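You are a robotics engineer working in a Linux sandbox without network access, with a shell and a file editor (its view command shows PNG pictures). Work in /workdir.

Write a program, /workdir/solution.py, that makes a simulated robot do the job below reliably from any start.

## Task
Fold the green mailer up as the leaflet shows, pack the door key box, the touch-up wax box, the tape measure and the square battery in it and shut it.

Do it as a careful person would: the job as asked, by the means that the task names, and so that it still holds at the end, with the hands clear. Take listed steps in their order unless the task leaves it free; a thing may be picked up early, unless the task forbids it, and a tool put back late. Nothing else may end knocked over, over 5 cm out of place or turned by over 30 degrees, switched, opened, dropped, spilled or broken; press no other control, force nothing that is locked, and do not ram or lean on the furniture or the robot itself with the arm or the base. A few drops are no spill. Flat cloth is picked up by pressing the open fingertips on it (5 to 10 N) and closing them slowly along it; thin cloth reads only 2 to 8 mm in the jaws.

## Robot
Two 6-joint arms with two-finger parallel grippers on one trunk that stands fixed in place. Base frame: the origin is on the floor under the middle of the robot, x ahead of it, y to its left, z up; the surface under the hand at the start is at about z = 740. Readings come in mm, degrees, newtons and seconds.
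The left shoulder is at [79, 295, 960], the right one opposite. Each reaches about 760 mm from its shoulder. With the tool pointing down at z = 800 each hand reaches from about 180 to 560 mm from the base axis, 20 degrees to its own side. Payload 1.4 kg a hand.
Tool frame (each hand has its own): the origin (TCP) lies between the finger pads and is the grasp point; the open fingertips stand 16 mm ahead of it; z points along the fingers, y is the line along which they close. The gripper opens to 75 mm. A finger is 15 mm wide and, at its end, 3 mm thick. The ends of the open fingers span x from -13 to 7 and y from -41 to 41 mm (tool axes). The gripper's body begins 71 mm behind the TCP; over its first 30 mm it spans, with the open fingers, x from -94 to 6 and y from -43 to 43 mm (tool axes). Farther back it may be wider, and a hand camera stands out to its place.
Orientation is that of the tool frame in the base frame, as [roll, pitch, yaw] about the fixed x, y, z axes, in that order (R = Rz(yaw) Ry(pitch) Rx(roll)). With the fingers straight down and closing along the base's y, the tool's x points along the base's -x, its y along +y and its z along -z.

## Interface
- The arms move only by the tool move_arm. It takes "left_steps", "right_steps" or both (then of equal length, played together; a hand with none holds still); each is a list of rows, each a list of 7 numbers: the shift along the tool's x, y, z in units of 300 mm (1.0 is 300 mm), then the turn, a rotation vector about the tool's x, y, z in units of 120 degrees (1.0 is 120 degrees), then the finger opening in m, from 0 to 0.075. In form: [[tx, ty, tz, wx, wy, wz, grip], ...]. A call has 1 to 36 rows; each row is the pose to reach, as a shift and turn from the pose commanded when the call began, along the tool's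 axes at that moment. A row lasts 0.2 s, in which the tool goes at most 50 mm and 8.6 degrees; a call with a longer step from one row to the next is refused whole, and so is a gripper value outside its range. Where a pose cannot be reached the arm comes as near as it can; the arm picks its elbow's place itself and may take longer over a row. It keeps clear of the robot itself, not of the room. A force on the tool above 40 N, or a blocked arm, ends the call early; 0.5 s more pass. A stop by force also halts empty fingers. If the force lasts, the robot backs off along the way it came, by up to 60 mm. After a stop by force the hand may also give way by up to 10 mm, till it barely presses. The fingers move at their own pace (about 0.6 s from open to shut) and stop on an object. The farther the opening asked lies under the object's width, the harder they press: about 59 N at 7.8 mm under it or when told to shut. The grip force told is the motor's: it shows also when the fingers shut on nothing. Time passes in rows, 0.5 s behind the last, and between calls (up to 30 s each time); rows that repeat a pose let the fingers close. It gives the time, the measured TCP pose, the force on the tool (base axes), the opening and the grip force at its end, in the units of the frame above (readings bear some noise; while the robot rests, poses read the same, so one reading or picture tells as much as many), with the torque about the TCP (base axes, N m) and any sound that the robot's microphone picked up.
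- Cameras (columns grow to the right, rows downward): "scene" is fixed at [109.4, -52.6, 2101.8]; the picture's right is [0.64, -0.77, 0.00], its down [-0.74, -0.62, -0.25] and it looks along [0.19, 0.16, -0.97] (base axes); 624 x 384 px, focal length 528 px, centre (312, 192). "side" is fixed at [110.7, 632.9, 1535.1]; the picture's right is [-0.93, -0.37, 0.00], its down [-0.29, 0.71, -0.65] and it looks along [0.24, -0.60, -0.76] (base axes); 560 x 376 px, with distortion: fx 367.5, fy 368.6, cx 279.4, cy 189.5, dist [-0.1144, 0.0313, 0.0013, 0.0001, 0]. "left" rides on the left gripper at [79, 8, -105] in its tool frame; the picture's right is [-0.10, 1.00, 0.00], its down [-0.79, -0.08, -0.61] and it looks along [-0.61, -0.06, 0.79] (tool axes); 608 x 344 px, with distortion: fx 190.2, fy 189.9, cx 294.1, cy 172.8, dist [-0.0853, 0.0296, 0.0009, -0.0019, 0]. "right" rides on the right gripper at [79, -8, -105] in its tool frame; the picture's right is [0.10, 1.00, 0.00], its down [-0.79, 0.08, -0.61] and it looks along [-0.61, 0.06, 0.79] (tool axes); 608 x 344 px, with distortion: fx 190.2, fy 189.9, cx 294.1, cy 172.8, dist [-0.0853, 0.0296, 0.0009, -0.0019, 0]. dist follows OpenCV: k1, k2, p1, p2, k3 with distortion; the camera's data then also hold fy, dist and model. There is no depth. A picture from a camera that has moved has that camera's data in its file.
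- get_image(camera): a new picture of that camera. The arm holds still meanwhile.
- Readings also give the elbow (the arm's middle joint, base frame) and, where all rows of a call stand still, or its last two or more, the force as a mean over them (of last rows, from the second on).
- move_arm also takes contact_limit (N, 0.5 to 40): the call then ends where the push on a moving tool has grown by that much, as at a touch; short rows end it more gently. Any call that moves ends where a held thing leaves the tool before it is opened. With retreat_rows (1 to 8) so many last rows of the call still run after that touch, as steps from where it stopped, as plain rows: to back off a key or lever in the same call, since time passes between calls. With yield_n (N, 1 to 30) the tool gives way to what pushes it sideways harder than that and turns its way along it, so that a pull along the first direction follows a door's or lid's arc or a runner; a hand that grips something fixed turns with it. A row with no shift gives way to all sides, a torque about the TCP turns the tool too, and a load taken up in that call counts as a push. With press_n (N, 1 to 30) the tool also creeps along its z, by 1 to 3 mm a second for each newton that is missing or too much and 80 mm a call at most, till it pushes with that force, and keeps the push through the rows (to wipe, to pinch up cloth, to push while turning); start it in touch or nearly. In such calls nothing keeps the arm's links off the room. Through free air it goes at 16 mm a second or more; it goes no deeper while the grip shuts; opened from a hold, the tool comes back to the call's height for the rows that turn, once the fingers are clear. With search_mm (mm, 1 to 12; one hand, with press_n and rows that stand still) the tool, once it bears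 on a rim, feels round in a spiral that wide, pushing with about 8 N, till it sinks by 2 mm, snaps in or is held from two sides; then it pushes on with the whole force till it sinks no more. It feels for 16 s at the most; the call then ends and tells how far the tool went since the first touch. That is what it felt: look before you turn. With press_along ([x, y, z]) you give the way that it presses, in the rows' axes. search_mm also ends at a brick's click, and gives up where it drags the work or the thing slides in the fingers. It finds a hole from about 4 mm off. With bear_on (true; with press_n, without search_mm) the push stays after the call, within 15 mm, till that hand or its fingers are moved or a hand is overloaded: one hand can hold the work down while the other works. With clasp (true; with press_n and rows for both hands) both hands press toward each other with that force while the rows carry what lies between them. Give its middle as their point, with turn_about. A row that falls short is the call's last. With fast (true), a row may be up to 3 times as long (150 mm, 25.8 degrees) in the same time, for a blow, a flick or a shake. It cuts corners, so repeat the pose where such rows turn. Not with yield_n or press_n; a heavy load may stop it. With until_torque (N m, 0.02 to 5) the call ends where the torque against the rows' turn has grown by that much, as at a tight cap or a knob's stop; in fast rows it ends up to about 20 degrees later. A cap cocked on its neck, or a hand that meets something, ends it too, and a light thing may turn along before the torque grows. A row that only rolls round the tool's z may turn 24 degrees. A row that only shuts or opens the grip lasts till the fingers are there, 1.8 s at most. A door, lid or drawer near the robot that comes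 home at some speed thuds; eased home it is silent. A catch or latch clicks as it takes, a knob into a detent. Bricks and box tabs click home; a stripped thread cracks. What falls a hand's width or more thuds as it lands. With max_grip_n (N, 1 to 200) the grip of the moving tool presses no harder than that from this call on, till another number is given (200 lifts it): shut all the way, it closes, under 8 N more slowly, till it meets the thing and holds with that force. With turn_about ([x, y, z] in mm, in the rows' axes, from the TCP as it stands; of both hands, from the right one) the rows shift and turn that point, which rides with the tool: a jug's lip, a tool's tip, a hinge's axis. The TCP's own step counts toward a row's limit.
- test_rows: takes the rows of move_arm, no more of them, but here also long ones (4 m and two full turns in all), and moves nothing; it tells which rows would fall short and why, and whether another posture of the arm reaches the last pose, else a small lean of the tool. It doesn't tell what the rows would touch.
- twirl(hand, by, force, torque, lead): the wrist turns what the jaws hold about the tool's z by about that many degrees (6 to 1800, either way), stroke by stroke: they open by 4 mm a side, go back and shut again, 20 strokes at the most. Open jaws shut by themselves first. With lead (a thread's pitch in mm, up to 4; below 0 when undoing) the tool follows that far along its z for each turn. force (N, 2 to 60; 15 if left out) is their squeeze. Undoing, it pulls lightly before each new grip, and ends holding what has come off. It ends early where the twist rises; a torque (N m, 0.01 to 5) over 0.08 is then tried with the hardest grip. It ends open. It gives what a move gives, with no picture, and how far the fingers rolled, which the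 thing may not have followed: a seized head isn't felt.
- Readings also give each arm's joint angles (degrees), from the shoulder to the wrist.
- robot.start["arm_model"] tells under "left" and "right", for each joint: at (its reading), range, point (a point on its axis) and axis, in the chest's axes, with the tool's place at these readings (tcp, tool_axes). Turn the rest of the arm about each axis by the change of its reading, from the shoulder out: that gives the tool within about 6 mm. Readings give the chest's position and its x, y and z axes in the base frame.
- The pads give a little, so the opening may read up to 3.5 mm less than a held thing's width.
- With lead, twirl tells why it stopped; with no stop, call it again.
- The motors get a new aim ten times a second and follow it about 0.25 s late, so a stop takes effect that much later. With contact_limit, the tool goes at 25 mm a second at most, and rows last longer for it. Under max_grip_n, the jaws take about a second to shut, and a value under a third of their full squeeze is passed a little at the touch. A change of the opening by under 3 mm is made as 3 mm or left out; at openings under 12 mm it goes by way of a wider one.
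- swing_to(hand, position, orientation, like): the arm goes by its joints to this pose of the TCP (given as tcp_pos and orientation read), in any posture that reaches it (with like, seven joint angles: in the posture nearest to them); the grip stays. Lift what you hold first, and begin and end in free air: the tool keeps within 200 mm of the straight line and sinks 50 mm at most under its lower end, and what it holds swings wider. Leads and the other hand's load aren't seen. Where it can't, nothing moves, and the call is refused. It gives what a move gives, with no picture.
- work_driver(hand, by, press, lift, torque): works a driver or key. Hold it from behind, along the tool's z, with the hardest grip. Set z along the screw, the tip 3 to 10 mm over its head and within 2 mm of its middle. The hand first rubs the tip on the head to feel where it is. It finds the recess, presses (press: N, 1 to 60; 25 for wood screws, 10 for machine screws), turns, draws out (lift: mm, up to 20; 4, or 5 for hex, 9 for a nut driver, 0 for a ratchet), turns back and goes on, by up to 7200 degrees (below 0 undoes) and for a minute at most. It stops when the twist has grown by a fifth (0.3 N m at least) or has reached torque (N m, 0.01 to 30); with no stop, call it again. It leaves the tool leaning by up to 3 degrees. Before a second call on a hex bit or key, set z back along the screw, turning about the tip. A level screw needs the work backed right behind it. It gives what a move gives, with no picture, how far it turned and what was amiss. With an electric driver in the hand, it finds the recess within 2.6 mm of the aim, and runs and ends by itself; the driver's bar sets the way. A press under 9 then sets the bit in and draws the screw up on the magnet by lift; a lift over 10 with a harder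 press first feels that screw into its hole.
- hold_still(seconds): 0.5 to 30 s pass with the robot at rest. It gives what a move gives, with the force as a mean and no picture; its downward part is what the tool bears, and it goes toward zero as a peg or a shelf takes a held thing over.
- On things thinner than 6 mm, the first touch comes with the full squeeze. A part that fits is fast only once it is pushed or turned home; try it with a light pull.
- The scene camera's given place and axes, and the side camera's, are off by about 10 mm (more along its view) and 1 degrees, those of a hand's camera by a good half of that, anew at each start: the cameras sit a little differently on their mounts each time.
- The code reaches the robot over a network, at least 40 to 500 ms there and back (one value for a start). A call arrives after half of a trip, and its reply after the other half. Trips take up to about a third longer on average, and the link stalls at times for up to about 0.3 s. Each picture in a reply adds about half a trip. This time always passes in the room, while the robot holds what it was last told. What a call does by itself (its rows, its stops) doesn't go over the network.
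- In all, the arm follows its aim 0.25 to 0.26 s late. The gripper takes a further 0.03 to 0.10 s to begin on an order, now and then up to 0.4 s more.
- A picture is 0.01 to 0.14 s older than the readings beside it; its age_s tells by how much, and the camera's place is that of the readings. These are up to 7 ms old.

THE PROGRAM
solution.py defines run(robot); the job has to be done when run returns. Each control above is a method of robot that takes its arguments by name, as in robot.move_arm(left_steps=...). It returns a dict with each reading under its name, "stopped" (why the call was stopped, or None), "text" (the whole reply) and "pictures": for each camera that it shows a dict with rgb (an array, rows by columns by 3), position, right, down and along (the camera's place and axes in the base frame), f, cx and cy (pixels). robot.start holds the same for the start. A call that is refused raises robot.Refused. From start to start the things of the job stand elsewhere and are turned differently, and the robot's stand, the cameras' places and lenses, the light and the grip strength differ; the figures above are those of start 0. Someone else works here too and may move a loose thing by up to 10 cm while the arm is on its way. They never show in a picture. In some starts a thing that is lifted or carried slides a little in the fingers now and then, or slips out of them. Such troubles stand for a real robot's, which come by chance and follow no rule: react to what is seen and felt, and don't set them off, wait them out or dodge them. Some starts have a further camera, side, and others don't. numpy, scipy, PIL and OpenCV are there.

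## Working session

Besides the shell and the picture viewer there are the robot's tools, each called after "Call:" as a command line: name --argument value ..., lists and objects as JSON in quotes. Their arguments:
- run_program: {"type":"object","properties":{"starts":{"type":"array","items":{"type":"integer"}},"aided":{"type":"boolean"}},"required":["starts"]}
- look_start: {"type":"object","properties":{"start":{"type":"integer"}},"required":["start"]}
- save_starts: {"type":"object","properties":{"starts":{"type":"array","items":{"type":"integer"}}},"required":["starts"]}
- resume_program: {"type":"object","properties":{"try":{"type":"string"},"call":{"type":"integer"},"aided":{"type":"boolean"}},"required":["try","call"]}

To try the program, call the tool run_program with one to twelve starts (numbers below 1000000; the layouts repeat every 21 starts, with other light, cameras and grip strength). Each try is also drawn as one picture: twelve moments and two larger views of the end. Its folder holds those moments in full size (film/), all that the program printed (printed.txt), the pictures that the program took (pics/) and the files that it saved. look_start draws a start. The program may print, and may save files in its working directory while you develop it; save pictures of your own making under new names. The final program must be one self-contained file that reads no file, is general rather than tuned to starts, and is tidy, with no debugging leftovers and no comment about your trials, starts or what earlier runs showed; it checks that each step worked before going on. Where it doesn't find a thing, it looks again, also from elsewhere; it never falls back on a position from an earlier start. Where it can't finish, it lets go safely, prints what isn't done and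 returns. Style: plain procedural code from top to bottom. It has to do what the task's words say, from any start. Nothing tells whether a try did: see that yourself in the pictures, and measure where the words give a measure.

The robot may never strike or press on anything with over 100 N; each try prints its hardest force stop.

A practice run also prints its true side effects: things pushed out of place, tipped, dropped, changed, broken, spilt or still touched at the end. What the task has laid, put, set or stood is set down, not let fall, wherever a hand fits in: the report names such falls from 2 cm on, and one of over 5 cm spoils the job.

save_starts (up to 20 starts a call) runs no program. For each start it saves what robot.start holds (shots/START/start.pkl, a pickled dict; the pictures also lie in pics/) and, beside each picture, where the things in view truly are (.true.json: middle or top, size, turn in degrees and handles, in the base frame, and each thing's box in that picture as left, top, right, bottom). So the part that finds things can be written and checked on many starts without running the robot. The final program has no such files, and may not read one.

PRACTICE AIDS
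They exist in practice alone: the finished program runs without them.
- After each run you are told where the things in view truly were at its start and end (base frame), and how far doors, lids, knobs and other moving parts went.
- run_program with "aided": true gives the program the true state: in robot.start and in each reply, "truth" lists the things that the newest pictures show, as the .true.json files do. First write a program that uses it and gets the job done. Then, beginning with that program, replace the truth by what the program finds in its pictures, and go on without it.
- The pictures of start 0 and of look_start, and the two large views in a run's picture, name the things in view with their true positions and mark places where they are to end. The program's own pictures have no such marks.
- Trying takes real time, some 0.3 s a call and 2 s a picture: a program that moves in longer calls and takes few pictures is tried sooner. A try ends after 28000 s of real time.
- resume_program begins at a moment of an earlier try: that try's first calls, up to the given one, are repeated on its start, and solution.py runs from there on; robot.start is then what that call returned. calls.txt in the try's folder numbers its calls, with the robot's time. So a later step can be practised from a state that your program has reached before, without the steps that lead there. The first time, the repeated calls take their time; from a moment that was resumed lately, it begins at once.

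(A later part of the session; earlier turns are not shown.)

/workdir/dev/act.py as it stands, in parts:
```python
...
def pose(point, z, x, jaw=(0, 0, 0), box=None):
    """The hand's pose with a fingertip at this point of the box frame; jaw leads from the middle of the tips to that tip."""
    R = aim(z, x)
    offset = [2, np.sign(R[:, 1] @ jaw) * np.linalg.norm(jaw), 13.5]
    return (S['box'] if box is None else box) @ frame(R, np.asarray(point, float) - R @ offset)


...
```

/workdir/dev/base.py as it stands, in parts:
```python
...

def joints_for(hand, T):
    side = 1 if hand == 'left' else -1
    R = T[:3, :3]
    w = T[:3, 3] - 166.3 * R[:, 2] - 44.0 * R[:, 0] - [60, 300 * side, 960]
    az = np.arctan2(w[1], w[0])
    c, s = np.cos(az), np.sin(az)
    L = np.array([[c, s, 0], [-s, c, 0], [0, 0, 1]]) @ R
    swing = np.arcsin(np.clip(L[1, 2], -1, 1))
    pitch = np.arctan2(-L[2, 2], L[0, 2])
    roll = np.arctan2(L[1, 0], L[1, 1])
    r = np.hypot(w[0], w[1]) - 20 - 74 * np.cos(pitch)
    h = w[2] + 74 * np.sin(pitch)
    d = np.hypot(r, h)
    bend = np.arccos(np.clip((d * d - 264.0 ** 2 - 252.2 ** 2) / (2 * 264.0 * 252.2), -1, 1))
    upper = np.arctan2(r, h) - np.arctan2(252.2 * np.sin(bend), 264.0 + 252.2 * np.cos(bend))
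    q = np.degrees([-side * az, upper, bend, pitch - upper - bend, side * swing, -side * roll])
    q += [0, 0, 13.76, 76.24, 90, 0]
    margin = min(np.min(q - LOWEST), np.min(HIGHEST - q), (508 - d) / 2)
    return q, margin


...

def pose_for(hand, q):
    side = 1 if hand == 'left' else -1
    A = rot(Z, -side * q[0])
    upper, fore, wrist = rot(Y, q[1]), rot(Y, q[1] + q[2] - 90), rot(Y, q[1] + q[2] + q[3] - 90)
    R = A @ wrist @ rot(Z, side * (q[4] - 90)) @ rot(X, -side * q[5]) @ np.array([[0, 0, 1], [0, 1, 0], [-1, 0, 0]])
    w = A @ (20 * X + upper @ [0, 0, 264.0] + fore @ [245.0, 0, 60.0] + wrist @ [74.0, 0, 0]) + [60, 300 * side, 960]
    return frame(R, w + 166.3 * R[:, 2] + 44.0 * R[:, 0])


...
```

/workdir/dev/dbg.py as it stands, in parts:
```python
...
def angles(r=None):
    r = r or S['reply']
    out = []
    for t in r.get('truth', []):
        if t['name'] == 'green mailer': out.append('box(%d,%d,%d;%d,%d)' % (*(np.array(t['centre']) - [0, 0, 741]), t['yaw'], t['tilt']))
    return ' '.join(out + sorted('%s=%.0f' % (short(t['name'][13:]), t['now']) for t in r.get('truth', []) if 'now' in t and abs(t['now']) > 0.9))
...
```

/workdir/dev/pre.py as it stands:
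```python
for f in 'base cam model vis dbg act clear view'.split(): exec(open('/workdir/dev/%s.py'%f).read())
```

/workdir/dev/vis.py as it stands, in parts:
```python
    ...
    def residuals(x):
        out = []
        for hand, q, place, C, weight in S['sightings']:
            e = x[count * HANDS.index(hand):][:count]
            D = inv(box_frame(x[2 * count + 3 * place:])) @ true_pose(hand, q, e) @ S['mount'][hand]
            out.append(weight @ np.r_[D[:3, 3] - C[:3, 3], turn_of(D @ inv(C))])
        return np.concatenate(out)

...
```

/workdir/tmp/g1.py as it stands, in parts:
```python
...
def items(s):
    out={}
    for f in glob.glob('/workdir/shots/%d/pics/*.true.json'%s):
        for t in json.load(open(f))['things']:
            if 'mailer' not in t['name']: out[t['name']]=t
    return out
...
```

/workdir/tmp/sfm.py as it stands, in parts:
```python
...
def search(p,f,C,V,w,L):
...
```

View /workdir/tmp/m.png

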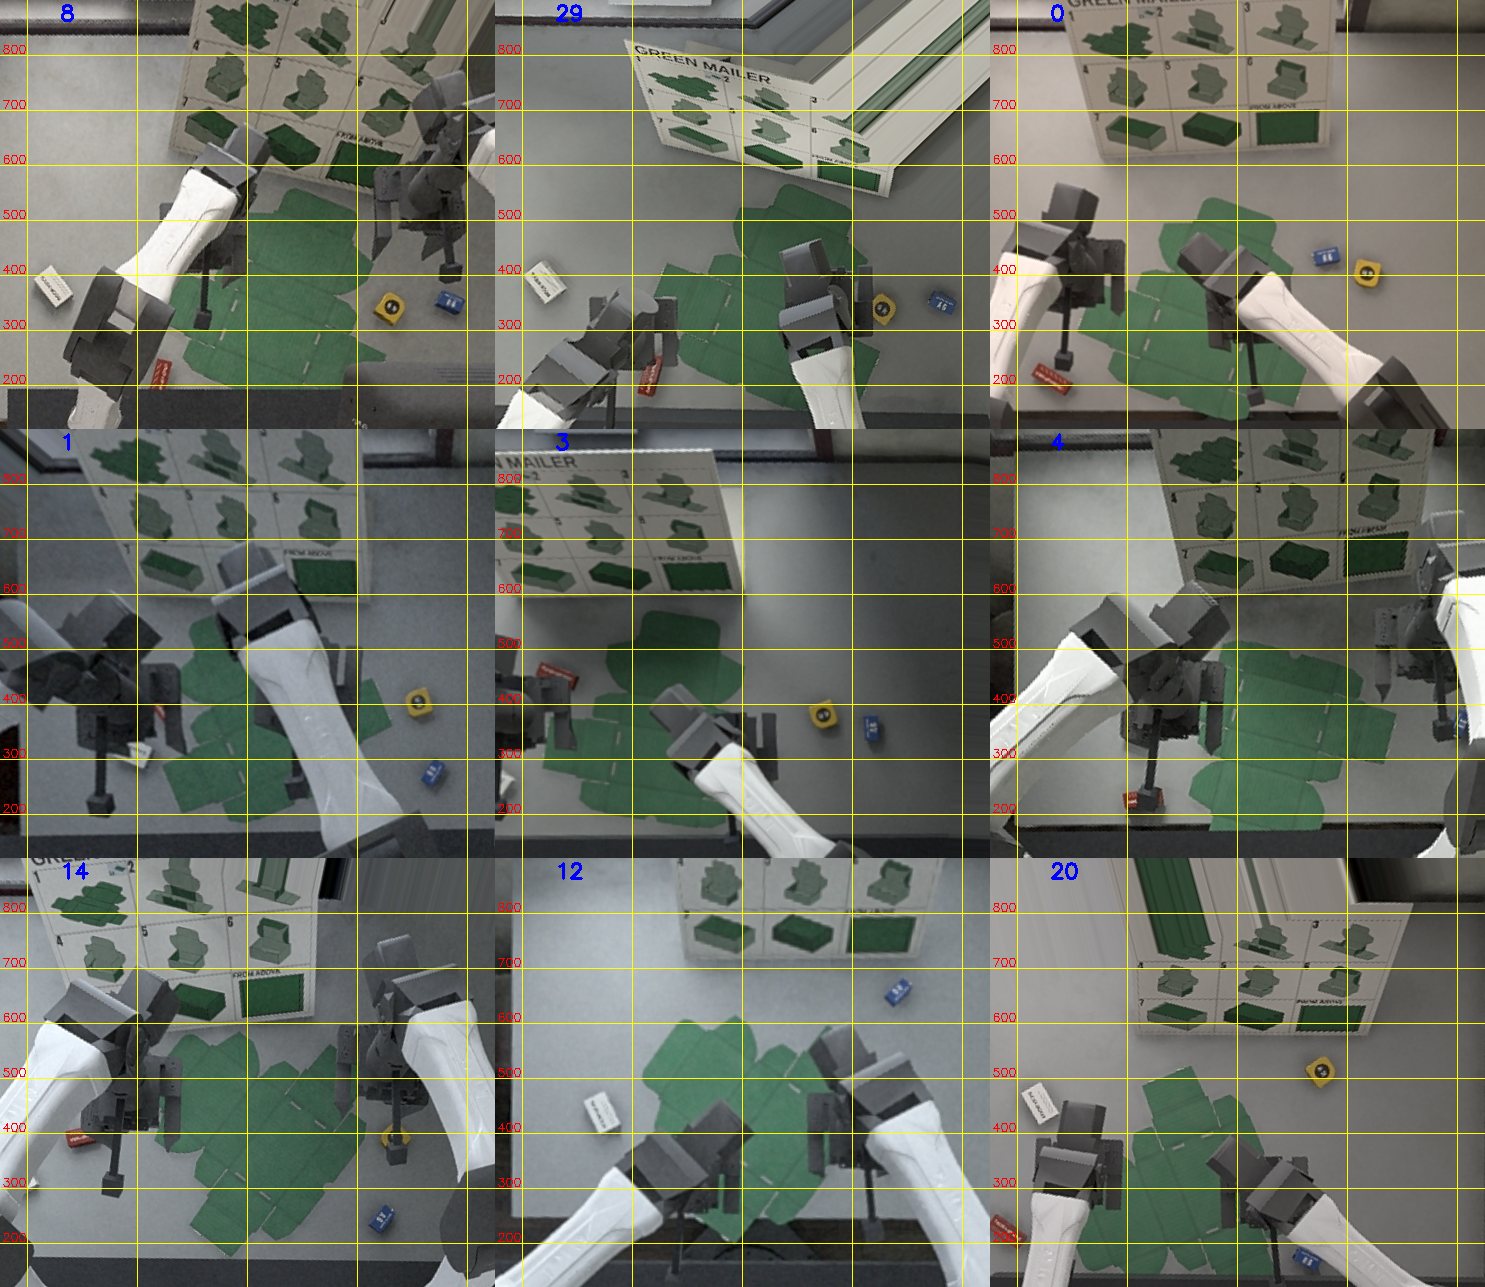

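```bash
cd /workdir
grep -h -o "stopped[^|]\{0,160\}" runs/*/calls.txt | sort | uniq -c | sort -rn | head -8; head -5 runs/038*/calls.txt | cut -c1-300; grep -h "held thing" runs/038*/*.txt | head -3 | cut -c1-400; cat tmp/g1.py; python3 - <<'E'
import pickle
r=pickle.load(open('/workdir/shots/0/start.pkl','rb'))
print(r.keys()); print(r['text'][:1500]); print({k:(v if k!='rgb' else v.shape) for k,v in r['pictures']['left'].items()})
E
```

```text
1 1.8 s move_arm
2 4.2 s move_arm
3 4.6 s get_image
4 6.7 s move_arm
5 7.1 s get_image
exec(open('/workdir/dev/pre.py').read())
import json,glob
def items(s):
    out={}
    for f in glob.glob('/workdir/shots/%d/pics/*.true.json'%s):
        for t in json.load(open(f))['things']:
            if 'mailer' not in t['name']: out[t['name']]=t
    return out
def grasp(c,yaw,lean,tilt=0):
    R=rot(Z,yaw)@rot(X,tilt)@rot(Y,-lean)@np.diag([-1.,1,-1])
    return frame(R,np.array([c[0],c[1],745])-R@TIP)
def ok(h,T):
    m=1e9
    for dz in (0,50):
        P,mm=spheres(h,shifted(T,dz*Z),60); m=min(m,mm,body_gap(P)/2)
    return m
for s in range(21):
    row=[]
    for n,t in sorted(items(s).items()):
        c=t['centre']; h='left' if c[1]>0 else 'right'
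        direct={'door':(0,180),'touch':(0,180),'tape':(0,90,180,270),'squa':(90,270)}[n[:5] if n[:5]=='touch' else n[:4]]
        anyd=(0,180) if n[:5]=='touch' else (0,90,180,270)
        a=max(ok(h,grasp(c,t['yaw']+d,L)) for d in direct for L in (15,22,30))
        b=max(ok(h,grasp(c,t['yaw']+d,L)) for d in anyd for L in (-30,-15,0,15,30))
        row.append('%s(%d,%d) %3.0f %3.0f'%(n[:4],c[0],c[1],a,b))
    print(s,' | '.join(row))
for p in ((350,340),(450,340),(520,330),(250,380)):
    print(p,[ '%.0f'%ok('left',grasp(p,y,28)) for y in range(-90,91,30)])
dict_keys(['stopped', 'text', 'clock', 'left_tcp_pos', 'left_orientation', 'left_ft_force', 'left_ft_torque', 'left_gripper_width', 'left_grasp_force', 'left_joint angles', 'left_elbow', 'right_tcp_pos', 'right_orientation', 'right_ft_force', 'right_ft_torque', 'right_gripper_width', 'right_grasp_force', 'right_joint angles', 'right_elbow', 'chest position', 'chest axes', 'pictures', 'arm_model'])
clock: 0.0
left_tcp_pos: [329.5, 219.6, 950.6]
left_orientation: [179.8, 0.2, 179.5]
left_ft_force: [-0.6, -0.5, -0.2]
left_ft_torque: [0.0, -0.04, -0.02]
left_gripper_width: 75.1
left_grasp_force: 0.1
left_joint angles: [14.6, 11.4, 0.0, 98.7, 69.7, 90.2, 14.1]
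left_elbow: [129.8, 281.9, 1219.0]
right_tcp_pos: [270.1, -24.9, 951.4]
right_orientation: [179.8, 0.1, -179.0]
right_ft_force: [0.6, 0.0, 0.2]
right_ft_torque: [0.03, -0.02, 0.03]
right_gripper_width: 75.1
right_grasp_force: 0.1
right_joint angles: [47.4, 22.8, 0.0, 83.6, 73.4, 89.9, 46.4]
right_elbow: [142.9, -209.8, 1202.9]
chest position: [0.0, 0.1, 960.0]
chest axes: [[1.0, -0.0002, 0.0], [0.0002, 1.0, 0.0], [0.0, 0.0, 1.0]]
{'position': array([ 250. ,  228.4, 1054.9]), 'right': array([0.1064, 0.9943, 0.0038]), 'down': array([ 0.7828, -0.0862,  0.6162]), 'along': array([ 0.6131, -0.0627, -0.7876]), 'f': 190.2, 'cx': 294.1, 'cy': 172.8, 'fy': 189.9, 'dist': array([-0.0853,  0.0296,  0.0009, -0.0019,  0.    ]), 'model': 'radial', 'age_s': 0.04, 'rgb': (344, 608, 3)}
```

```bash
cd /workdir; cat runs/038*/log.txt | cut -c1-190 | head -120; cat runs/044*/printed.txt | cut -c1-600 | head -30
```

```text
righted r[198  -5  49] w0 F[ 3  7 -3] box(429,14,1;-89,0) BW=84 FW=88 LBE=89 LFE=99 RBE=90 RFE=96 RIW=6 ROW=51 RWT=41 
roll 45 r[112 -12  80] w40 F[ 1  7 -4] box(429,14,1;-89,0) FW=88 LBE=89 LFE=99 RBE=90 RFE=96 RIW=6 ROW=63 RWT=42 
roll 60 r[ 85 -14  63] w66 F[1 3 1] box(429,14,1;-89,0) FW=88 LBE=89 LFE=99 RBE=90 RFE=96 RIW=8 ROW=76 RWT=55 
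roll 80 r[ 71 -12  44] w72 F[2 5 1] box(429,14,1;-89,0) BW=84 FW=88 LBE=89 LFE=99 RBE=90 RFE=96 RIW=11 ROW=90 RWT=66 
roll 100 r[69 -8 36] w64 F[ 0  4 -2] box(429,14,1;-89,0) BW=84 FW=88 LBE=89 LFE=99 RBE=92 RFE=96 RIW=13 ROW=91 RWT=84 
roll 120 r[68 -7 32] w54 F[ 2  0 -2] box(429,14,1;-89,0) BW=84 FW=88 LBE=89 LFE=99 RBE=91 RFE=96 RIW=22 ROW=90 RWT=92 
roll 140 r[71 -7 29] w42 F[ 3 -5  4] box(429,14,1;-89,0) BW=85 FW=88 LBE=89 LFE=99 RBE=90 RFE=95 RIW=33 ROW=90 RWT=96 
roll 160 r[76 -6 25] w28 F[ 4 -6  2] box(429,14,1;-89,0) BW=86 FW=88 LBE=89 LFE=99 RBE=90 RFE=93 RIW=53 ROW=90 RWT=98 
roll 170 r[79 -7 26] w21 F[ 5 -6  3] box(429,14,0;-89,0) BW=86 FW=88 LBE=89 LFE=99 RBE=89 RFE=91 RIW=62 ROW=89 RWT=98 
roll 180 r[80 -7 25] w20 F[ 8 -5  4] box(429,14,0;-89,0) BW=86 FW=88 LBE=89 LFE=99 RBE=89 RFE=89 RIW=66 ROW=89 RWT=95 
CKPT rolled 144
raised r[83 -5 28] w19 F[-4  6 -6] box(429,14,0;-89,0) BW=85 FW=88 LBE=89 LFE=99 RBE=89 RFE=89 RIW=72 ROW=89 RWT=92 
pinched r[85 -6 29] w12 F[-6  7 -4] box(429,14,0;-89,0) BW=85 FW=88 LBE=89 LFE=99 RBE=89 RFE=89 RIW=102 ROW=89 RWT=72 
lean -10 r[86 -9 27] w11 F[11 -6  6] box(429,13,1;-89,0) BW=85 FW=88 LBE=89 LFE=99 RBE=90 RFE=90 RIW=102 ROW=90 RWT=79 
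lean -18 r[86 -8 28] w14 F[13 -4  8] box(429,14,1;-89,0) BW=85 FW=89 LBE=89 LFE=99 RBE=90 RFE=90 RIW=99 ROW=90 RWT=82  heard: click, click
lean -25 r[87 -8 28] w17 F[13 -6  8] box(429,14,1;-89,0) BW=85 FW=89 LBE=89 LFE=99 RBE=90 RFE=90 RIW=98 ROW=90 RWT=82  SHORT the arm would meet the other arm; short by 3.0 mm and 3.0 degrees
open r[90 -7 33] w20 F[-5  5 -2] box(429,14,1;-89,0) BW=88 FW=89 LBE=89 LFE=99 RBE=90 RFE=90 RIW=96 ROW=90 RWT=83 
off r[201 -16 126] w30 F[ 0 -6 -1] box(429,13,1;-89,0) BW=88 FW=89 LBE=89 LFE=99 RFE=90 RWT=83 lid=-1 
CKPT side1 152
front held r[ 49 -57  37] w3 F[ 0 -5  9] box(426,5,0;-91,0) BW=88 FW=91 LFE=99 RBE=90 RFE=90 RIW=96 ROW=90 RWT=83 
CKPT swapped 160
lifted l[-239  -30   23] w0 F[ 4 -6  3] r[ 49 -58  67] w3 F[ 1  1 -4] box(424,3,28;-92,0) BW=88 FW=91 RBE=90 RFE=90 RIW=96 ROW=90 RWT=83 
under l[-197  -30    4] w0 F[-5  6 -4] box(421,2,26;-92,1) BW=88 FW=91 RBE=90 RFE=90 RIW=96 ROW=90 RWT=83 
down l[-170  -15   42] w0 F[-5  5 -2] r[ 56 -60  37] w3 F[ 3 -2 14] box(426,-4,0;-93,0) FW=91 LBE=89 LFE=99 LIW=12 LOW=16 LWT=14 RBE=90 RFE=90 RIW=96 ROW=90 RWT=83 
CKPT entered 163
top 143 64 l[-144  -11   55] w0 F[-4  5 -5] box(426,-7,1;-94,0) FW=91 LBE=88 LFE=99 LIW=4 LOW=44 LWT=5 RBE=90 RFE=90 RIW=96 ROW=90 RWT=83 
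top 119 78 l[-118   -8   73] w0 F[-4  5 -5] box(426,-7,1;-94,0) FW=91 LBE=88 LFE=99 LIW=4 LOW=67 LWT=5 RFE=90 RIW=96 ROW=90 RWT=83 
top 92 83 l[-88  -9  84] w0 F[-3 -1  3] box(426,-7,1;-94,0) FW=91 LBE=90 LFE=99 LIW=4 LOW=90 LWT=5 RFE=90 RIW=96 ROW=90 RWT=83 
top 78 81 l[-76  -8  81] w0 F[-5  0  4] box(426,-7,0;-94,0) FW=91 LBE=92 LFE=99 LIW=11 LOW=90 LWT=27 RFE=90 RIW=96 ROW=90 RWT=83 
top 69 73 l[-66  -7  66] w0 F[-3  1  6] box(426,-7,0;-94,0) FW=91 LBE=94 LFE=99 LIW=10 LOW=90 LWT=75 RFE=90 RIW=96 ROW=90 RWT=83 
top 66 64 l[-65  -6  62] w0 F[-3 -4 13] box(426,-7,0;-94,0) FW=91 LBE=93 LFE=99 LIW=2 LOW=91 LWT=86 RFE=90 RIW=96 ROW=90 RWT=83 
top 66 60 l[-65  -7  62] w0 F[-4 -1 15] box(426,-7,0;-94,0) FW=91 LBE=93 LFE=99 LIW=2 LOW=91 LWT=87 RFE=90 RIW=96 ROW=90 RWT=83 
held l[-65  -6  62] w0 F[-2 -2 16] box(426,-7,0;-94,0) FW=91 LBE=93 LFE=99 LIW=2 LOW=91 LWT=87 RFE=90 RIW=96 ROW=90 RWT=83 
sprung l[-149   -8   62] w0 F[ 3 -7  2] box(426,-7,0;-94,0) FW=91 LBE=89 LFE=99 LIW=2 LOW=51 LWT=49 RBE=90 RFE=90 RIW=96 ROW=90 RWT=83 
roll 45 l[-114  -12   81] w40 F[-3  5 -3] box(426,-6,1;-94,0) FW=91 LBE=89 LFE=99 LIW=2 LOW=60 LWT=50 RFE=90 RIW=96 ROW=90 RWT=83 
roll 60 l[-85 -13  65] w66 F[-1  6 -3] box(426,-6,1;-94,0) FW=91 LBE=89 LFE=99 LIW=3 LOW=71 LWT=66 RFE=90 RIW=96 ROW=90 RWT=83 
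roll 80 l[-69 -12  46] w72 F[-2  4 -1] box(426,-6,0;-94,0) FW=91 LBE=89 LFE=99 LIW=5 LOW=85 LWT=77 RBE=90 RFE=90 RIW=96 ROW=90 RWT=83 
roll 100 l[-67  -8  39] w62 F[-1  5 -2] box(426,-6,0;-94,0) FW=91 LBE=90 LFE=99 LIW=7 LOW=90 LWT=89 RBE=90 RFE=90 RIW=96 ROW=90 RWT=83 
roll 120 l[-66  -6  34] w54 F[-1 -1  0] box(426,-6,0;-94,0) FW=91 LBE=90 LFE=99 LIW=12 LOW=90 LWT=99 RBE=90 RFE=90 RIW=96 ROW=90 RWT=83 
roll 140 l[-69  -6  29] w42 F[-3 -4  2] box(426,-6,0;-94,0) FW=91 LBE=90 LFE=98 LIW=32 LOW=90 LWT=99 RBE=90 RFE=90 RIW=96 ROW=90 RWT=83 
roll 160 l[-75  -6  27] w27 F[-3 -4  2] box(426,-6,1;-94,0) FW=91 LBE=90 LFE=95 LIW=53 LOW=90 LWT=99 RBE=90 RFE=90 RIW=96 ROW=90 RWT=83 
roll 170 l[-78  -6  27] w21 F[-4 -7  4] box(426,-6,0;-94,0) FW=91 LBE=89 LFE=91 LIW=62 LOW=89 LWT=98 RBE=90 RFE=90 RIW=96 ROW=90 RWT=83 
roll 180 l[-78  -6  27] w20 F[-6 -6  5] box(426,-6,0;-94,0) FW=91 LBE=90 LFE=90 LIW=67 LOW=90 LWT=94 RBE=90 RFE=90 RIW=96 ROW=90 RWT=83 
CKPT rolled2 182
raised l[-82  -6  29] w19 F[ 6  6 -4] box(426,-6,0;-94,0) FW=91 LBE=89 LFE=89 LIW=72 LOW=89 LWT=91 RBE=90 RFE=90 RIW=96 ROW=90 RWT=83 
pinched l[-86  -6  31] w12 F[ 3  3 -4] box(426,-6,0;-94,0) FW=91 LBE=89 LFE=90 LIW=102 LOW=89 LWT=72 RBE=90 RFE=90 RIW=96 ROW=90 RWT=83 
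lean -10 l[-87 -10  29] w11 F[-9 -5  8] box(426,-6,0;-93,0) FW=91 LBE=90 LFE=90 LIW=102 LOW=90 LWT=79 RBE=90 RFE=90 RIW=96 ROW=90 RWT=83 
lean -18 l[-88  -8  30] w14 F[-12  -6   8] box(427,-6,1;-94,0) FW=91 LBE=90 LFE=90 LIW=91 LOW=90 LWT=89 RBE=90 RFE=90 RIW=96 ROW=90 RWT=83  heard: click, click
lean -25 l[-88  -8  29] w18 F[-14  -6   9] box(427,-6,1;-94,0) FW=91 LBE=90 LFE=90 LIW=90 LOW=90 LWT=90 RBE=90 RFE=90 RIW=96 ROW=90 RWT=83 
open l[-86  -7  34] w19 F[ 4  5 -1] box(427,-6,1;-94,0) FW=91 LBE=90 LFE=90 LIW=91 LOW=90 LWT=89 RBE=90 RFE=90 RIW=96 ROW=90 RWT=83 
off l[-192  -20  129] w30 F[ 1 -8  0] box(427,-6,1;-94,0) BW=89 FW=91 LWT=89 RBE=90 RFE=90 RIW=96 ROW=90 RWT=83 lid=-1 
CKPT side2 190
at wing l[-106   85  101] w0 F[-2 11 -3] box(427,-6,1;-94,0) FW=91 LBE=90 LIW=91 LOW=90 LWT=89 RBE=90 RFE=90 RIW=96 ROW=90 RWT=83 
wing l[-55  77 132] w0 F[-5 -3  2] r[ 49 -60  36] w3 F[ 3  0 18] box(425,-4,0;-93,0) FW=90 LLW=3 LWT=89 RBE=90 RFE=90 RIW=96 ROW=90 RWT=83 lid=13 
let go l[-173   16  122] w0 F[ 0  0 -3] box(425,-4,1;-93,0) BW=91 FW=91 LLW=2 LWT=89 RBE=90 RFE=90 RIW=96 ROW=90 RWT=83 lid=9 
CKPT wing1 194
front held l[-46 -55  37] w3 F[ 1 -5 11] box(420,-23,1;-95,1) BW=91 FW=90 LBE=90 LFE=90 LIW=91 LLW=2 LOW=90 LWT=89 RFE=90 lid=8 
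at wing r[114  84 101] w0 F[ 1  7 -2] box(420,-23,1;-95,0) FW=90 LBE=90 LFE=90 LIW=91 LLW=2 LOW=90 LWT=89 RBE=90 ROW=90 RWT=83 
wing r[ 53  74 131] w0 F[ 5 -4  4] l[-64 -53  37] w3 F[ 0 -4 12] box(420,-23,1;-95,0) FW=90 LBE=90 LFE=90 LIW=91 LLW=2 LOW=90 LWT=89 RLW=1 RWT=83 lid=11 
let go r[180  17 118] w0 F[-1  0 -4] box(419,-23,1;-96,0) BW=91 FW=90 LBE=90 LFE=90 LIW=91 LLW=2 LOW=90 LWT=89 RWT=83 lid=9 
CKPT wing2 206
```

```bash
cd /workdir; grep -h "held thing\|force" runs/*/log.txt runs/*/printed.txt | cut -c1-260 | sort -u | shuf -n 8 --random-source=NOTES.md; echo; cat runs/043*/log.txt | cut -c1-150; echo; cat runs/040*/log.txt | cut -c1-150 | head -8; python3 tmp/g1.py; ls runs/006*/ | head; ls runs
```

```text
left_grasp_force: 0.2
open l[-50 -86  26] w71 F[6 7 2] box[432.0, -1.0, 742.0] y-81.0 t0 FW=19 stopped in row 1 (left hand): the force on the tool passed i  
right_mean force: [2.48, 0.55, 16.26]
lid 71 130 r[ 11 -25  76] w27 F[1 0 0] box(443,-3,0;-95,0) BW=91 FW=90 LLW=94 LWT=89 RIW=96 RLW=100 ROW=90 RWT=83 TF=100 lid=77 stopped in row 1 (right hand): the held thing left the tool;
right_ft_force: [0.0, 0.4, -)
right_ft_force: [0.3, 0.0, )
lid 30 130 r[ 18   6 122] w27 F[1 0 1] box(442,-7,0;-93,0) BW=91 FW=90 LLW=94 LWT=89 RIW=96 RLW=100 ROW=90 RWT=84 TF=112 lid=41 stopped in row 2 (right hand): the held thing left the tool;
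left_ft_force: [-1.9, 0.0, -1.3]

over tuck r[ 15  51 217] w60 F[-1  2  2] box(422,-6,0;-95,0) BW=89 LFE=90 LLW=94 LWT=89 RIW=96 RLW=100 ROW=90 RWT=83 TF=52 
lid 0 60 r[ 17  48 187] w60 F[-1  1  3] box(422,-6,0;-95,0) BW=90 FW=90 LLW=94 LWT=89 RIW=96 RLW=100 ROW=90 RWT=83 TF=58 lid=4 
lid 2 76 r[ 18  41 170] w57 F[ 1 -1  3] box(422,-6,0;-95,0) BW=90 FW=90 LLW=94 LWT=89 RIW=96 RLW=100 ROW=90 RWT=83 TF=83 lid=5 
lid 4 92 r[ 19  40 161] w52 F[ 2 -4  4] box(422,-6,0;-95,0) BW=90 FW=90 LLW=94 LWT=89 RIW=96 RLW=100 ROW=90 RWT=83 TF=97 lid=5 
lid 4 100 r[ 19  36 152] w39 F[ 4 -9  1] box(422,-6,0;-95,0) BW=90 FW=90 LLW=94 LWT=89 RIW=96 RLW=100 ROW=90 RWT=83 TF=110 lid=5 
lid 5 115 r[ 18  29 147] w33 F[-4  6  5] box(422,-6,0;-95,0) BW=90 FW=90 LLW=94 LWT=89 RIW=96 RLW=100 ROW=90 RWT=83 TF=116 lid=7 
lid 6 130 r[ 16  26 145] w28 F[ 0  2 10] box(427,-6,0;-95,0) BW=90 FW=90 LLW=94 LWT=89 RIW=96 RLW=100 ROW=90 RWT=83 TF=116 lid=13 
lid 20 130 r[ 15  10 140] w28 F[-1  4  7] box(427,-6,0;-95,0) BW=91 FW=90 LLW=94 LWT=89 RIW=96 RLW=100 ROW=90 RWT=83 TF=116 lid=22 
lid 35 130 r[ 14 -10 118] w27 F[-2  2  3] box(431,-5,1;-95,0) BW=91 FW=90 LLW=94 LWT=89 RIW=96 RLW=100 ROW=90 RWT=83 TF=116 lid=44 
lid 50 130 r[ 12 -10 111] w27 F[ 0 -1  1] box(439,-5,0;-95,0) BW=91 FW=90 LLW=94 LWT=89 RIW=96 RLW=100 ROW=90 RWT=83 TF=112 lid=50 stopped in row 1 (r
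lid 62 130 r[ 11 -27  75] w27 F[-1  0  4] box(441,-4,0;-95,0) BW=91 FW=90 LLW=94 LWT=89 RIW=96 RLW=100 ROW=90 RWT=83 TF=101 lid=77 
lid 71 130 r[ 11 -25  76] w27 F[1 0 0] box(443,-3,0;-95,0) BW=91 FW=90 LLW=94 LWT=89 RIW=96 RLW=100 ROW=90 RWT=83 TF=100 lid=77 stopped in row 1 (righ
lid 72 r[  9 -40  69] w42 F[ 3 -4  2] box(438,-4,1;-96,0) FW=90 LFE=90 LLW=94 LWT=89 RIW=96 RLW=100 ROW=90 RWT=83 TF=98 lid=81 
lid 74 r[ 11 -50  69] w56 F[ 2 -3  4] box(433,-5,1;-97,0) FW=90 LFE=90 LLW=94 LWT=89 RIW=96 RLW=100 ROW=90 RWT=83 TF=96 lid=83 
lid 80 r[ 14 -59  62] w66 F[ 4 -5  4] box(427,-7,0;-97,0) FW=89 LFE=90 LLW=94 LWT=89 RIW=96 RLW=100 ROW=90 RWT=83 TF=88 lid=91 
lid 90 r[ 14 -60  59] w65 F[ 1  0 17] box(426,-7,0;-97,0) FW=89 LFE=90 LLW=94 LWT=89 RIW=96 RLW=100 ROW=90 RWT=83 TF=88 lid=92 
shut r[  6 -52 115] w66 F[ 0  0 -3] box(428,-6,0;-97,0) FW=89 LFE=90 LLW=94 LWT=89 RIW=96 RLW=100 ROW=90 RWT=83 TF=88 lid=92 
away box(428,-6,0;-97,0) LFE=90 LIW=91 LLW=94 LOW=90 LWT=89 RIW=96 RLW=100 ROW=90 RWT=83 lid=92 
CKPT shut 264

tuck taken l[-43  53 192] w2 F[ 3 -4  1] box(427,-6,1;-94,1) BW=90 FW=91 LIW=91 LWT=89 RIW=96 ROW=90 RWT=83 
tuck 105 l[-44  50 162] w2 F[-4 -6  5] box(427,-6,0;-94,0) BW=87 FW=91 LBE=89 LWT=89 RIW=96 ROW=90 RWT=83 TF=100 lid=-7 
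tuck off l[-163   24  171] w24 F[ 3 -5  2] box(427,-5,1;-94,0) BW=90 FW=91 LIW=91 LOW=90 LWT=89 RIW=96 ROW=90 RWT=83 lid=1 
CKPT tuck 198
at wing l[-92 -29 101] w0 F[-2 -2  4] box(427,-5,1;-94,0) BW=90 FW=91 LBE=90 LIW=91 LOW=90 LWT=89 RIW=96 ROW=90 RWT=83 
wing 0 l[-82  10 137] w0 F[-1 -3  4] box(427,-5,1;-94,0) FW=91 LBE=90 LIW=91 LOW=90 LWT=89 RIW=96 ROW=90 RWT=83 TF=52 lid=1 
wing 15 l[-76  23 144] w0 F[ 0 -4  2] box(427,-5,1;-94,0) FW=91 LBE=90 LIW=91 LOW=90 LWT=89 RIW=96 ROW=90 RWT=83 TF=52 lid=1 
wing 30 l[-73  35 148] w0 F[-1 -3  2] box(427,-5,1;-94,0) BW=90 FW=91 LBE=90 LIW=91 LWT=89 RIW=96 ROW=90 RWT=83 TF=52 lid=1 
0 door(444,371)  61  60 | squa(466,-160)  66  59 | tape(434,-235)  59  59 | touc(242,336)  -2  21
1 door(317,206)  31  47 | squa(273,-340)  13  37 | tape(398,-315)  52  52 | touc(403,155)  57  53
2 door(363,311)  46  49 | squa(387,-222)  43  51 | tape(610,-193)  23  23 | touc(527,296)  61  61
3 door(244,436)   3  27 | squa(350,-247)  35  48 | tape(374,-161)  41  44 | touc(446,320)  52  50
4 door(375,189)  41  45 | squa(362,-402)  35  46 | tape(520,-310)  69  69 | touc(233,178)   6   9
5 door(462,392)  65  56 | squa(354,-264)  41  49 | tape(521,-241)  66  66 | touc(582,304)   2   2
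6 door(261,443)  -8  26 | squa(316,-196)  27  44 | tape(242,-227)   4  26 | touc(522,284)  67  67
7 door(593,325)  37  37 | squa(443,-317)  60  60 | tape(536,-238)  63  63 | touc(627,218)   1   1
8 door(371,364)  47  50 | squa(346,-352)  29  49 | tape(334,-246)  39  50 | touc(205,171)  -8  14
9 door(543,412)  11  56 | squa(380,-259)  44  51 | tape(447,-402)  63  59 | touc(569,267)  40  40
10 door(394,274)  49  49 | squa(402,-461)  59  59 | tape(425,-226)  60  60 | touc(287,257)  12  37
11 door(395,387)  49  49 | squa(340,-327)  28  47 | tape(532,-152)  56  56 | touc(521,399)  63  63
12 door(422,254)  59  59 | squa(642,-276)   0   0 | tape(342,-271)  42  48 | touc(281,152)  15  39
13 door(590,307)  39  39 | squa(389,-312)  48  50 | tape(575,-184)  30  30 | touc(395,419)  29  43
14 door(304,406)  32  46 | squa(248,-255)  -2  29 | tape(393,-274)  53  53 | touc(393,282)  44  47
15 door(387,284)  53  53 | squa(428,-313)  60  60 | tape(571,-327)  40  40 | touc(643,134) -26 -16
16 door(484,395)  65  60 | squa(559,-150)   4  43 | tape(345,-231)  42  49 | touc(351,350)  29  47
17 door(343,474)  24  52 | squa(376,-145)  43  43 | tape(331,-240)  40  47 | touc(275,203)  -8  25
18 door(373,310)  46  49 | squa(654,-223)   5   5 | tape(408,-279)  55  55 | touc(575,430)  18  18
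19 door(458,314)  47  57 | squa(504,-155)  52  59 | tape(425,-243)  59  59 | touc(365,317)  40  47
20 door(461,366)  64  56 | squa(187,-117)  -6   1 | tape(523,-140)  57  57 | touc(230,424)  -8  16
(350, 340) ['10', '40', '25', '16', '25', '35', '27']
(450, 340) ['14', '48', '55', '51', '53', '61', '27']
(520, 330) ['18', '45', '61', '68', '64', '49', '26']
(250, 380) ['-8', '-1', '-8', '-8', '-8', '-1', '15']
runs/006_start13/:
calls.txt
film
film.png
log.pkl
pics
printed.txt
solution.py

runs/006_start16/:
003_start2
004_start13
005_start13
005_start2
006_start13
006_start16
006_start2
006_start5
007_start13
008_start13
009_start13
010_start13
011_start13
012_start13
013_start13
014_start13
015_start13
016_start13
017_start13
018_start13
019_start13
020_start11
021_start11
022_start11
023_start11
024_start11
025_start11
026_start11
027_start11
028_start11
029_start11
030_start11
031_start11
032_start11
033_start11
034_start11
035_start11
036_start11
037_start11
038_start11
039_start11
040_start11
041_start11
042_start11
043_start11
044_start11
```

```bash
cd /workdir; grep -h -i "approached\|short by" runs/04[0-4]*/*.txt runs/03[89]*/*.txt | cut -c1-420 | sort -u | head -6; grep -h "stopped in row" runs/*/printed.txt | cut -c1-400 | sort -u | head -5; python3 - <<'E'
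import pickle
L=pickle.load(open('/workdir/runs/006_start13/log.pkl','rb'))
print(len(L), L[0].keys(), [l['cam'] for l in L]); print(L[3]['reply']['text'][:300])
E
```

```text
lean -25 r[87 -8 28] w17 F[13 -6  8] box(429,14,1;-89,0) BW=85 FW=89 LBE=89 LFE=99 RBE=90 RFE=90 RIW=98 ROW=90 RWT=82  SHORT the arm would meet the other arm; short by 3.0 mm and 3.0 degrees
left hand out of reach, approached as far as the arm can: row 2 (row 2: joint 4, 6 at its end (1 is a
let go l[-49  45 127] w0 F[-1 -1  2] box(427,-5,0;-94,0) FW=91 LBE=90 LIW=91 LLW=-5 LOW=90 LWT=89 RIW=96 ROW=90 RWT=83 TF=52 lid=-6  SHORT joint 5 at its end; short by 8.0 mm and 2.0 degrees
wing 105 l[-57  49 128] w0 F[ 0 -7  3] box(427,-5,0;-94,0) FW=91 LBE=90 LIW=91 LLW=-6 LOW=90 LWT=89 RIW=96 ROW=90 RWT=83 TF=52 lid=-6  SHORT joint 5, 6 at its end; short by 7.0 mm and 3.0 degrees
wing 120 l[-57  48 128] w0 F[ 1 -7  4] box(427,-5,0;-94,0) FW=91 LBE=90 LIW=91 LLW=-6 LOW=90 LWT=89 RIW=96 ROW=90 RWT=83 TF=52 lid=-6  SHORT joint 5, 6 at its end; short by 3.0 mm and 2.0 degrees
wing 135 l[-54  47 127] w0 F[ 0 -6  2] box(427,-5,0;-94,0) FW=91 LBE=90 LIW=91 LLW=-6 LOW=90 LWT=89 RIW=96 ROW=90 RWT=83 TF=52 lid=-6  SHORT joint 5, 6 at its end; short by 6.0 mm and 3.0 degrees
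   tips [-56.7   7. ] [-95.3  44.6] w 54.1 0.0 F [6.9 6.7 4. ] box[396.0, 1.0, 742.0] y-76.0 t0 FW=12 stopped in row 2 (left hand): the force on the tool passed its limit at 41 N (the readings are from after the stop); the commanded pose is now the measured one
low r[  74 -123    5] w0 F[0 0 0] box[421.0, -2.0, 741.0] y-81.0 t0 FW=4 stopped in row 4 (right hand): the force on the tool passed   
open l[-50 -86  26] w71 F[6 7 2] box[432.0, -1.0, 742.0] y-81.0 t0 FW=19 stopped in row 1 (left hand): the force on the tool passed i  
rolled 20 r[-31 -77   3] w73 F[-2  5  2] box[442.0, -3.0, 741.0] y-79.0 t0 stopped in row 2 (right hand): the force on the tool passed  
rolled l[-76  -5  31] w20 F[ 0 -1  1] box(436,-15,0;-91,0) FW=91 LBE=89 LFE=92 LIW=106 LOW=89 LWT=55 RFE=89 RIW=73 ROW=41 RWT=36 stopped in row 8 (left hand): the held thing left the tool; 
29 dict_keys(['tag', 'cam', 'pic', 'reply', 'truth', 'cmd']) ['scene', 'left', 'left', 'left', 'left', 'left', 'left', 'left', 'left', 'left', 'left', 'left', 'left', 'left', 'left', 'right', 'right', 'right', 'right', 'right', 'right', 'right', 'right', 'right', 'right', 'right', 'right', 'right', 'right']
clock: 9.5
left_tcp_pos: [421.1, 40.6, 868.2]
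left_orientation: [-179.5, 1.0, 144.1]
left_ft_force: [-10.0, 7.0, -1.1]
left_mean force: [-7.19, 6.12, -1.07]
left_ft_torque: [-0.07, -0.04, -0.04]
left_gripper_width: 74.9
left_grasp_force: 0.0
left_joint angles: [35.5, 53.5, 0.0, 52.0, 73.5, 89.5, -0.
```

```bash
mkdir -p /workdir/src; cd /workdir/src; cat > a_core.py <<'E'
"""Fold the green mailer up, pack the four things in it and shut it.

Lengths are in mm, angles in degrees, poses are 4 x 4 matrices. The box frame has its origin under the middle of the
mailer's base, u toward the right side wall and v toward the lid. A step that goes wrong raises RuntimeError.
"""
import re

import cv2
import numpy as np
from scipy.spatial.transform import Rotation

HANDS = ('left', 'right')
X, Y, Z = np.eye(3)
TABLE = 740.0
S = {}  # all that the program knows at the moment


# ---------------------------------------------------------------- geometry

def sin(degrees):
    return np.sin(np.radians(degrees))


def cos(degrees):
    return np.cos(np.radians(degrees))


def wrapped(degrees):
    return (degrees + 180) % 360 - 180


def unit(vector):
    return np.asarray(vector, float) / (np.linalg.norm(vector) + 1e-12)


def rot(axis, degrees=1.0):
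    return cv2.Rodrigues(np.radians(degrees * np.asarray(axis, float)))[0]


def turn_of(T):
    return Rotation.from_matrix(T[:3, :3]).as_rotvec(degrees=True)


def aim(z, x):
    """The orientation with this z axis whose x axis comes nearest to x."""
    z = unit(z)
    x = unit(x - z * np.dot(x, z))
    return np.column_stack([x, np.cross(z, x), z])


def frame(R, p):
    T = np.eye(4)
    T[:3, :3], T[:3, 3] = R, p
    return T


def inv(T):
    return frame(T[:3, :3].T, -T[:3, :3].T @ T[:3, 3])


def apply(T, points):
    return np.asarray(points, float) @ T[:3, :3].T + T[:3, 3]


def shifted(T, by):
    return frame(T[:3, :3], T[:3, 3] + by)


def nudged(T, by):
    return frame(rot(by[3:]) @ T[:3, :3], T[:3, 3] + by[:3])


def blend(A, B, share):
    return frame(A[:3, :3] @ rot(turn_of(inv(A) @ B), share), A[:3, 3] + share * (B[:3, 3] - A[:3, 3]))


def on_table(place):
    """The frame of a place on the table, given as x, y and yaw."""
    return frame(rot(Z, place[2]), [place[0], place[1], TABLE])


def between(table, value):
    return [np.interp(value, table[:, 0], column) for column in table.T]


def solve(residuals, x, centre, sigma, scale, rounds):
    """Robust Gauss-Newton fit with a Gaussian prior. Gives the estimate and its covariance."""
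    prior = 1 / np.asarray(sigma, float) ** 2
    for _ in range(rounds):
        r = residuals(x)
        J = np.array([(residuals(x + 0.01 * e) - r) / 0.01 for e in np.eye(len(x))]).T
        weight = 1 / (scale ** 2 + r ** 2)
        cover = np.linalg.inv(J.T @ (J * weight[:, None]) + np.diag(prior))
        x = x - cover @ (J.T @ (weight * r) + prior * (x - centre))
    return x, cover


# ---------------------------------------------------------------- the arms

LOWEST = np.array([-148, -88, 2, -88, 2, -118])
HIGHEST = np.array([173, 118, 175, 88, 178, 118])
STIFFNESS = np.array([80, 80, 80, 10, 10, 10])  # N m per radian
FRICTION = np.array([0.3, 1.15, 0.65, 0.68, 0.7, 0.76])  # degrees by which a joint trails its command
TIP = np.array([2, 0, 13.5])  # between the fingertips, in the tool frame

# The readings' errors: six joint offsets, the shoulder's place, two sags under gravity, the tool's place and turn.
ERROR_SIGMA = np.array([1.0, 2, 2.5, 3, 2, 1.5, 4, 4, 4, 1.0, 1.5, 0.7, 0.5, 0.7, 0.3, 0.3, 0.3])


def other(hand):
    return HANDS[1 - HANDS.index(hand)]


def side_of(hand):
    return 1 if hand == 'left' else -1


def links(hand, q):
    """The frames of the upper arm, the forearm, the wrist and the tool at these joint angles."""
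    s = side_of(hand)
    upper = frame(rot(Z, -s * q[0]), [60, 300 * s, 960]) @ frame(rot(Y, q[1]), 20 * X)
    fore = upper @ frame(rot(Y, q[2] - 90), 264 * Z)
    wrist = fore @ frame(rot(Y, q[3]), [245, 0, 60])
    flange = wrist @ frame(rot(Z, s * (q[4] - 90)) @ rot(X, -s * q[5]), 74 * X)
    return upper, fore, wrist, flange @ frame(rot(Y, 90), [166.3, 0, -44])


def pose_for(hand, q):
    return links(hand, q)[-1]


def joints_for(hand, T):
    s = side_of(hand)
    wrist = apply(T, [-44, 0, -166.3]) - [60, 300 * s, 960]
    bearing = np.arctan2(wrist[1], wrist[0])
    L = rot(Z, -np.degrees(bearing)) @ T[:3, :3]
    pitch = np.arctan2(-L[2, 2], L[0, 2])
    out, up = np.hypot(*wrist[:2]) - 20 - 74 * np.cos(pitch), wrist[2] + 74 * np.sin(pitch)
    bend = np.arccos(np.clip((out ** 2 + up ** 2 - 264 ** 2 - 252.2 ** 2) / (2 * 264 * 252.2), -1, 1))
    upper = np.arctan2(out, up) - np.arctan2(252.2 * np.sin(bend), 264 + 252.2 * np.cos(bend))
    swing, roll = np.arcsin(np.clip(L[1, 2], -1, 1)), np.arctan2(L[1, 0], L[1, 1])
    return np.degrees([-s * bearing, upper, bend, pitch - upper - bend, s * swing, -s * roll]) + [0, 0, 13.76, 76.24, 90, 0]


def leeway(hand, T):
    """Degrees left at this pose till a joint's end or the stretched elbow."""
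    q = joints_for(hand, T)
    return min(np.min(q - LOWEST), np.min(HIGHEST - q), q[2] - 30)


def gravity_share(q):
    upper, fore = sin(q[1]), sin(q[1] + q[2] - 13.76)
    return np.array([0, upper + 0.57 * fore - 1.3, fore - 0.85, 0, 0, 0])


def joint_error(q, error):
    return error[:6] + gravity_share(q) * np.r_[0, error[9:11], 0, 0, 0]


def true_pose(hand, q, error):
    return shifted(pose_for(hand, q + joint_error(q, error)), error[6:9]) @ nudged(np.eye(4), error[11:])


def joints_to_read(hand, T):
    """What the joints read when the hand truly stands at this pose."""
    error = S['error'][hand]
    q = joints_for(hand, shifted(T @ inv(nudged(np.eye(4), error[11:])), -error[6:9]))
    return q - joint_error(q - error[:6], error)


def reading(hand):
    R = Rotation.from_euler('xyz', S['reply'][hand + '_orientation'], degrees=True).as_matrix()
    return frame(R, S['reply'][hand + '_tcp_pos'])


def where(hand):
    return true_pose(hand, joints_for(hand, reading(hand)), S['error'][hand])


def width(hand):
    return S['reply'][hand + '_gripper_width']


def pressing(hand, T, force):
    """The pose to ask for so that the fingertips, held up at the pose T, push with this force."""
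    q = joints_for(hand, T)
    levers = np.array([apply(pose_for(hand, q + e), TIP) - apply(pose_for(hand, q - e), TIP) for e in np.eye(6)]) / 2
    return pose_for(hand, q + np.degrees(np.degrees(levers @ force) / 1000 / STIFFNESS))


# ---------------------------------------------------------------- moving

def in_rows(last, paths, grips, step, turn):
    """Cut the hands' paths into short rows of pose and opening. A grip is one opening, or one for each pose."""
    rows = {hand: [] for hand in paths}
    for k in range(max(map(len, paths.values()))):
        goal = {hand: path[min(k, len(path) - 1)] for hand, path in paths.items()}
        moves = [inv(last[hand]) @ goal[hand] for hand in paths]
        count = int(max(max(np.linalg.norm(M[:3, 3]) / step, np.linalg.norm(turn_of(M)) / turn) for M in moves) + 1)
        for hand in paths:
            grip = np.ravel(grips.get(hand, S['grip'][hand]))
            opening = float(grip[min(k, len(grip) - 1)])
            rows[hand] += [(blend(last[hand], goal[hand], (i + 1) / count), opening) for i in range(count)]
        last = goal
    return rows


def play(paths, grips, **options):
    """Send these commanded poses to the robot. If card slips from a pinch and ends the call, go on with the rest."""
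    rows = in_rows(S['command'], paths, grips, 48.0, 8.4)
    steps, idle = {}, dict(S['command'])
    for hand in paths:
        moves = [(inv(S['command'][hand]) @ T, opening) for T, opening in rows[hand][:36]]
        steps[hand + '_steps'] = [np.r_[M[:3, 3] / 300, turn_of(M) / 120, opening / 1000].tolist() for M, opening in moves]
        S['command'][hand], S['grip'][hand] = rows[hand][len(moves) - 1]
    reply = S['reply'] = S['robot'].move_arm(**steps, **options)
    S['clicks'] += reply['text'].count('click')
    count, done = len(rows[hand]), 36
    if 'short by' in reply['text']:
        S['astray'] |= set(paths)
    if reply['stopped']:
        S['command'], S['astray'] = {hand: reading(hand) for hand in HANDS}, set(HANDS)
        slip = re.search(r'row (\d+).*left the tool', reply['stopped'])
        if S['carrying'] or not slip:
            S['goal'] = {hand: where(hand) for hand in HANDS}
            raise RuntimeError(reply['stopped'])
        done = min(int(slip.group(1)), count - 1)
        rows = {hand: rows.get(hand, [(idle[hand], S['grip'][hand])] * count) for hand in HANDS}
    if done < count:
        play({h: [T for T, _ in rows[h][done:]] for h in rows}, {h: [opening for _, opening in rows[h][done:]] for h in rows})


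def drive(paths, grips=None, step=25.0, turn=5.0, rest=0, **options):
    """Take the true hands through lists of poses, making up for the joints' errors and friction."""
    commands, openings = {}, {}
    for hand, rows in in_rows(S['goal'], paths, grips or {}, step, turn).items():
        joints = joints_for(hand, reading(hand))
        lead = joints_for(hand, S['command'][hand]) - joints
        commands[hand], openings[hand] = [], []
        for T, opening in rows + rows[-1:] * rest:
            q = joints_to_read(hand, T)
            friction = FRICTION + Y.tolist().__add__([0, 0, 0]) * np.clip(0.9 * gravity_share(q)[1], -0.35, 0.25)
            moving = np.abs(q - joints) > 0.08
            lead = np.where(moving, friction * np.sign(q - joints), np.clip(lead, -friction, friction))
            joints = np.where(moving, q, joints)
            commands[hand].append(pose_for(hand, np.clip(joints + lead, LOWEST + 1, HIGHEST - 1)))
            openings[hand].append(opening)
        S['goal'][hand] = paths[hand][-1]
    play(commands, openings, **options)


def move(hand, *poses, grip=None, **options):
    drive({hand: list(poses) or [S['goal'][hand]]}, None if grip is None else {hand: grip}, **options)


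def by_joints(hand, *poses):
    """A path from the hand's present goal through these poses, straight in the joints."""
    stops = [joints_for(hand, T) for T in (S['goal'][hand], *poses)]
    return [pose_for(hand, q) for a, b in zip(stops, stops[1:]) for q in np.linspace(a, b, 2 + int(np.abs(b - a).max() / 4.5))[1:]]


def travel(hand, *poses, grip=None):
    move(hand, *by_joints(hand, *poses), grip=grip, step=42, turn=7.5)


def find_command(hand):
    """Learn where the commanded pose is: free joints come to rest evenly on both sides of it."""
    q, rests = joints_for(hand, S['command'][hand]), []
    for sway in (3, -3):
        play({hand: [pose_for(hand, q + sway)] * 2 + [pose_for(hand, q)] * 2}, {})
        rests.append(joints_for(hand, reading(hand)))
    S['command'][hand] = pose_for(hand, np.mean(rests, 0))
    S['goal'][hand] = where(hand)
    S['astray'].discard(hand)


E
python3 - <<'E'
import re
p='/workdir/src/a_core.py'; s=open(p).read()
s=s.replace("""            friction = FRICTION + Y.tolist().__add__([0, 0, 0]) * np.clip(0.9 * gravity_share(q)[1], -0.35, 0.25)
""","""            friction = np.array([0.3, np.clip(1.15 + 0.9 * gravity_share(q)[1], 0.8, 1.4), 0.65, 0.68, 0.7, 0.76])
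""").replace("FRICTION = np.array([0.3, 1.15, 0.65, 0.68, 0.7, 0.76])  # degrees by which a joint trails its command\n","")
open(p,'w').write(s)
old={}; exec(open('/workdir/dev/base.py').read(),old)
new={}; exec(s,new)
import numpy as np,time
rng=np.random.default_rng(0); e=0;e2=0
for i in range(200):
    q=rng.uniform([-30,0,40,-60,20,-100],[60,80,140,80,160,100]); h=('left','right')[i%2]
    e=max(e,np.abs(old['pose_for'](h,q)-new['pose_for'](h,q)).max()); e2=max(e2,np.abs(new['joints_for'](h,new['pose_for'](h,q))-old['joints_for'](h,new['pose_for'](h,q))[0]).max())
print(e,e2)
t=time.time()
for i in range(1000): new['pose_for'](h,q)
print(time.time()-t)
E
```

```text
4.547473508864641e-13 1.5631940186722204e-13
0.15242266654968262
```

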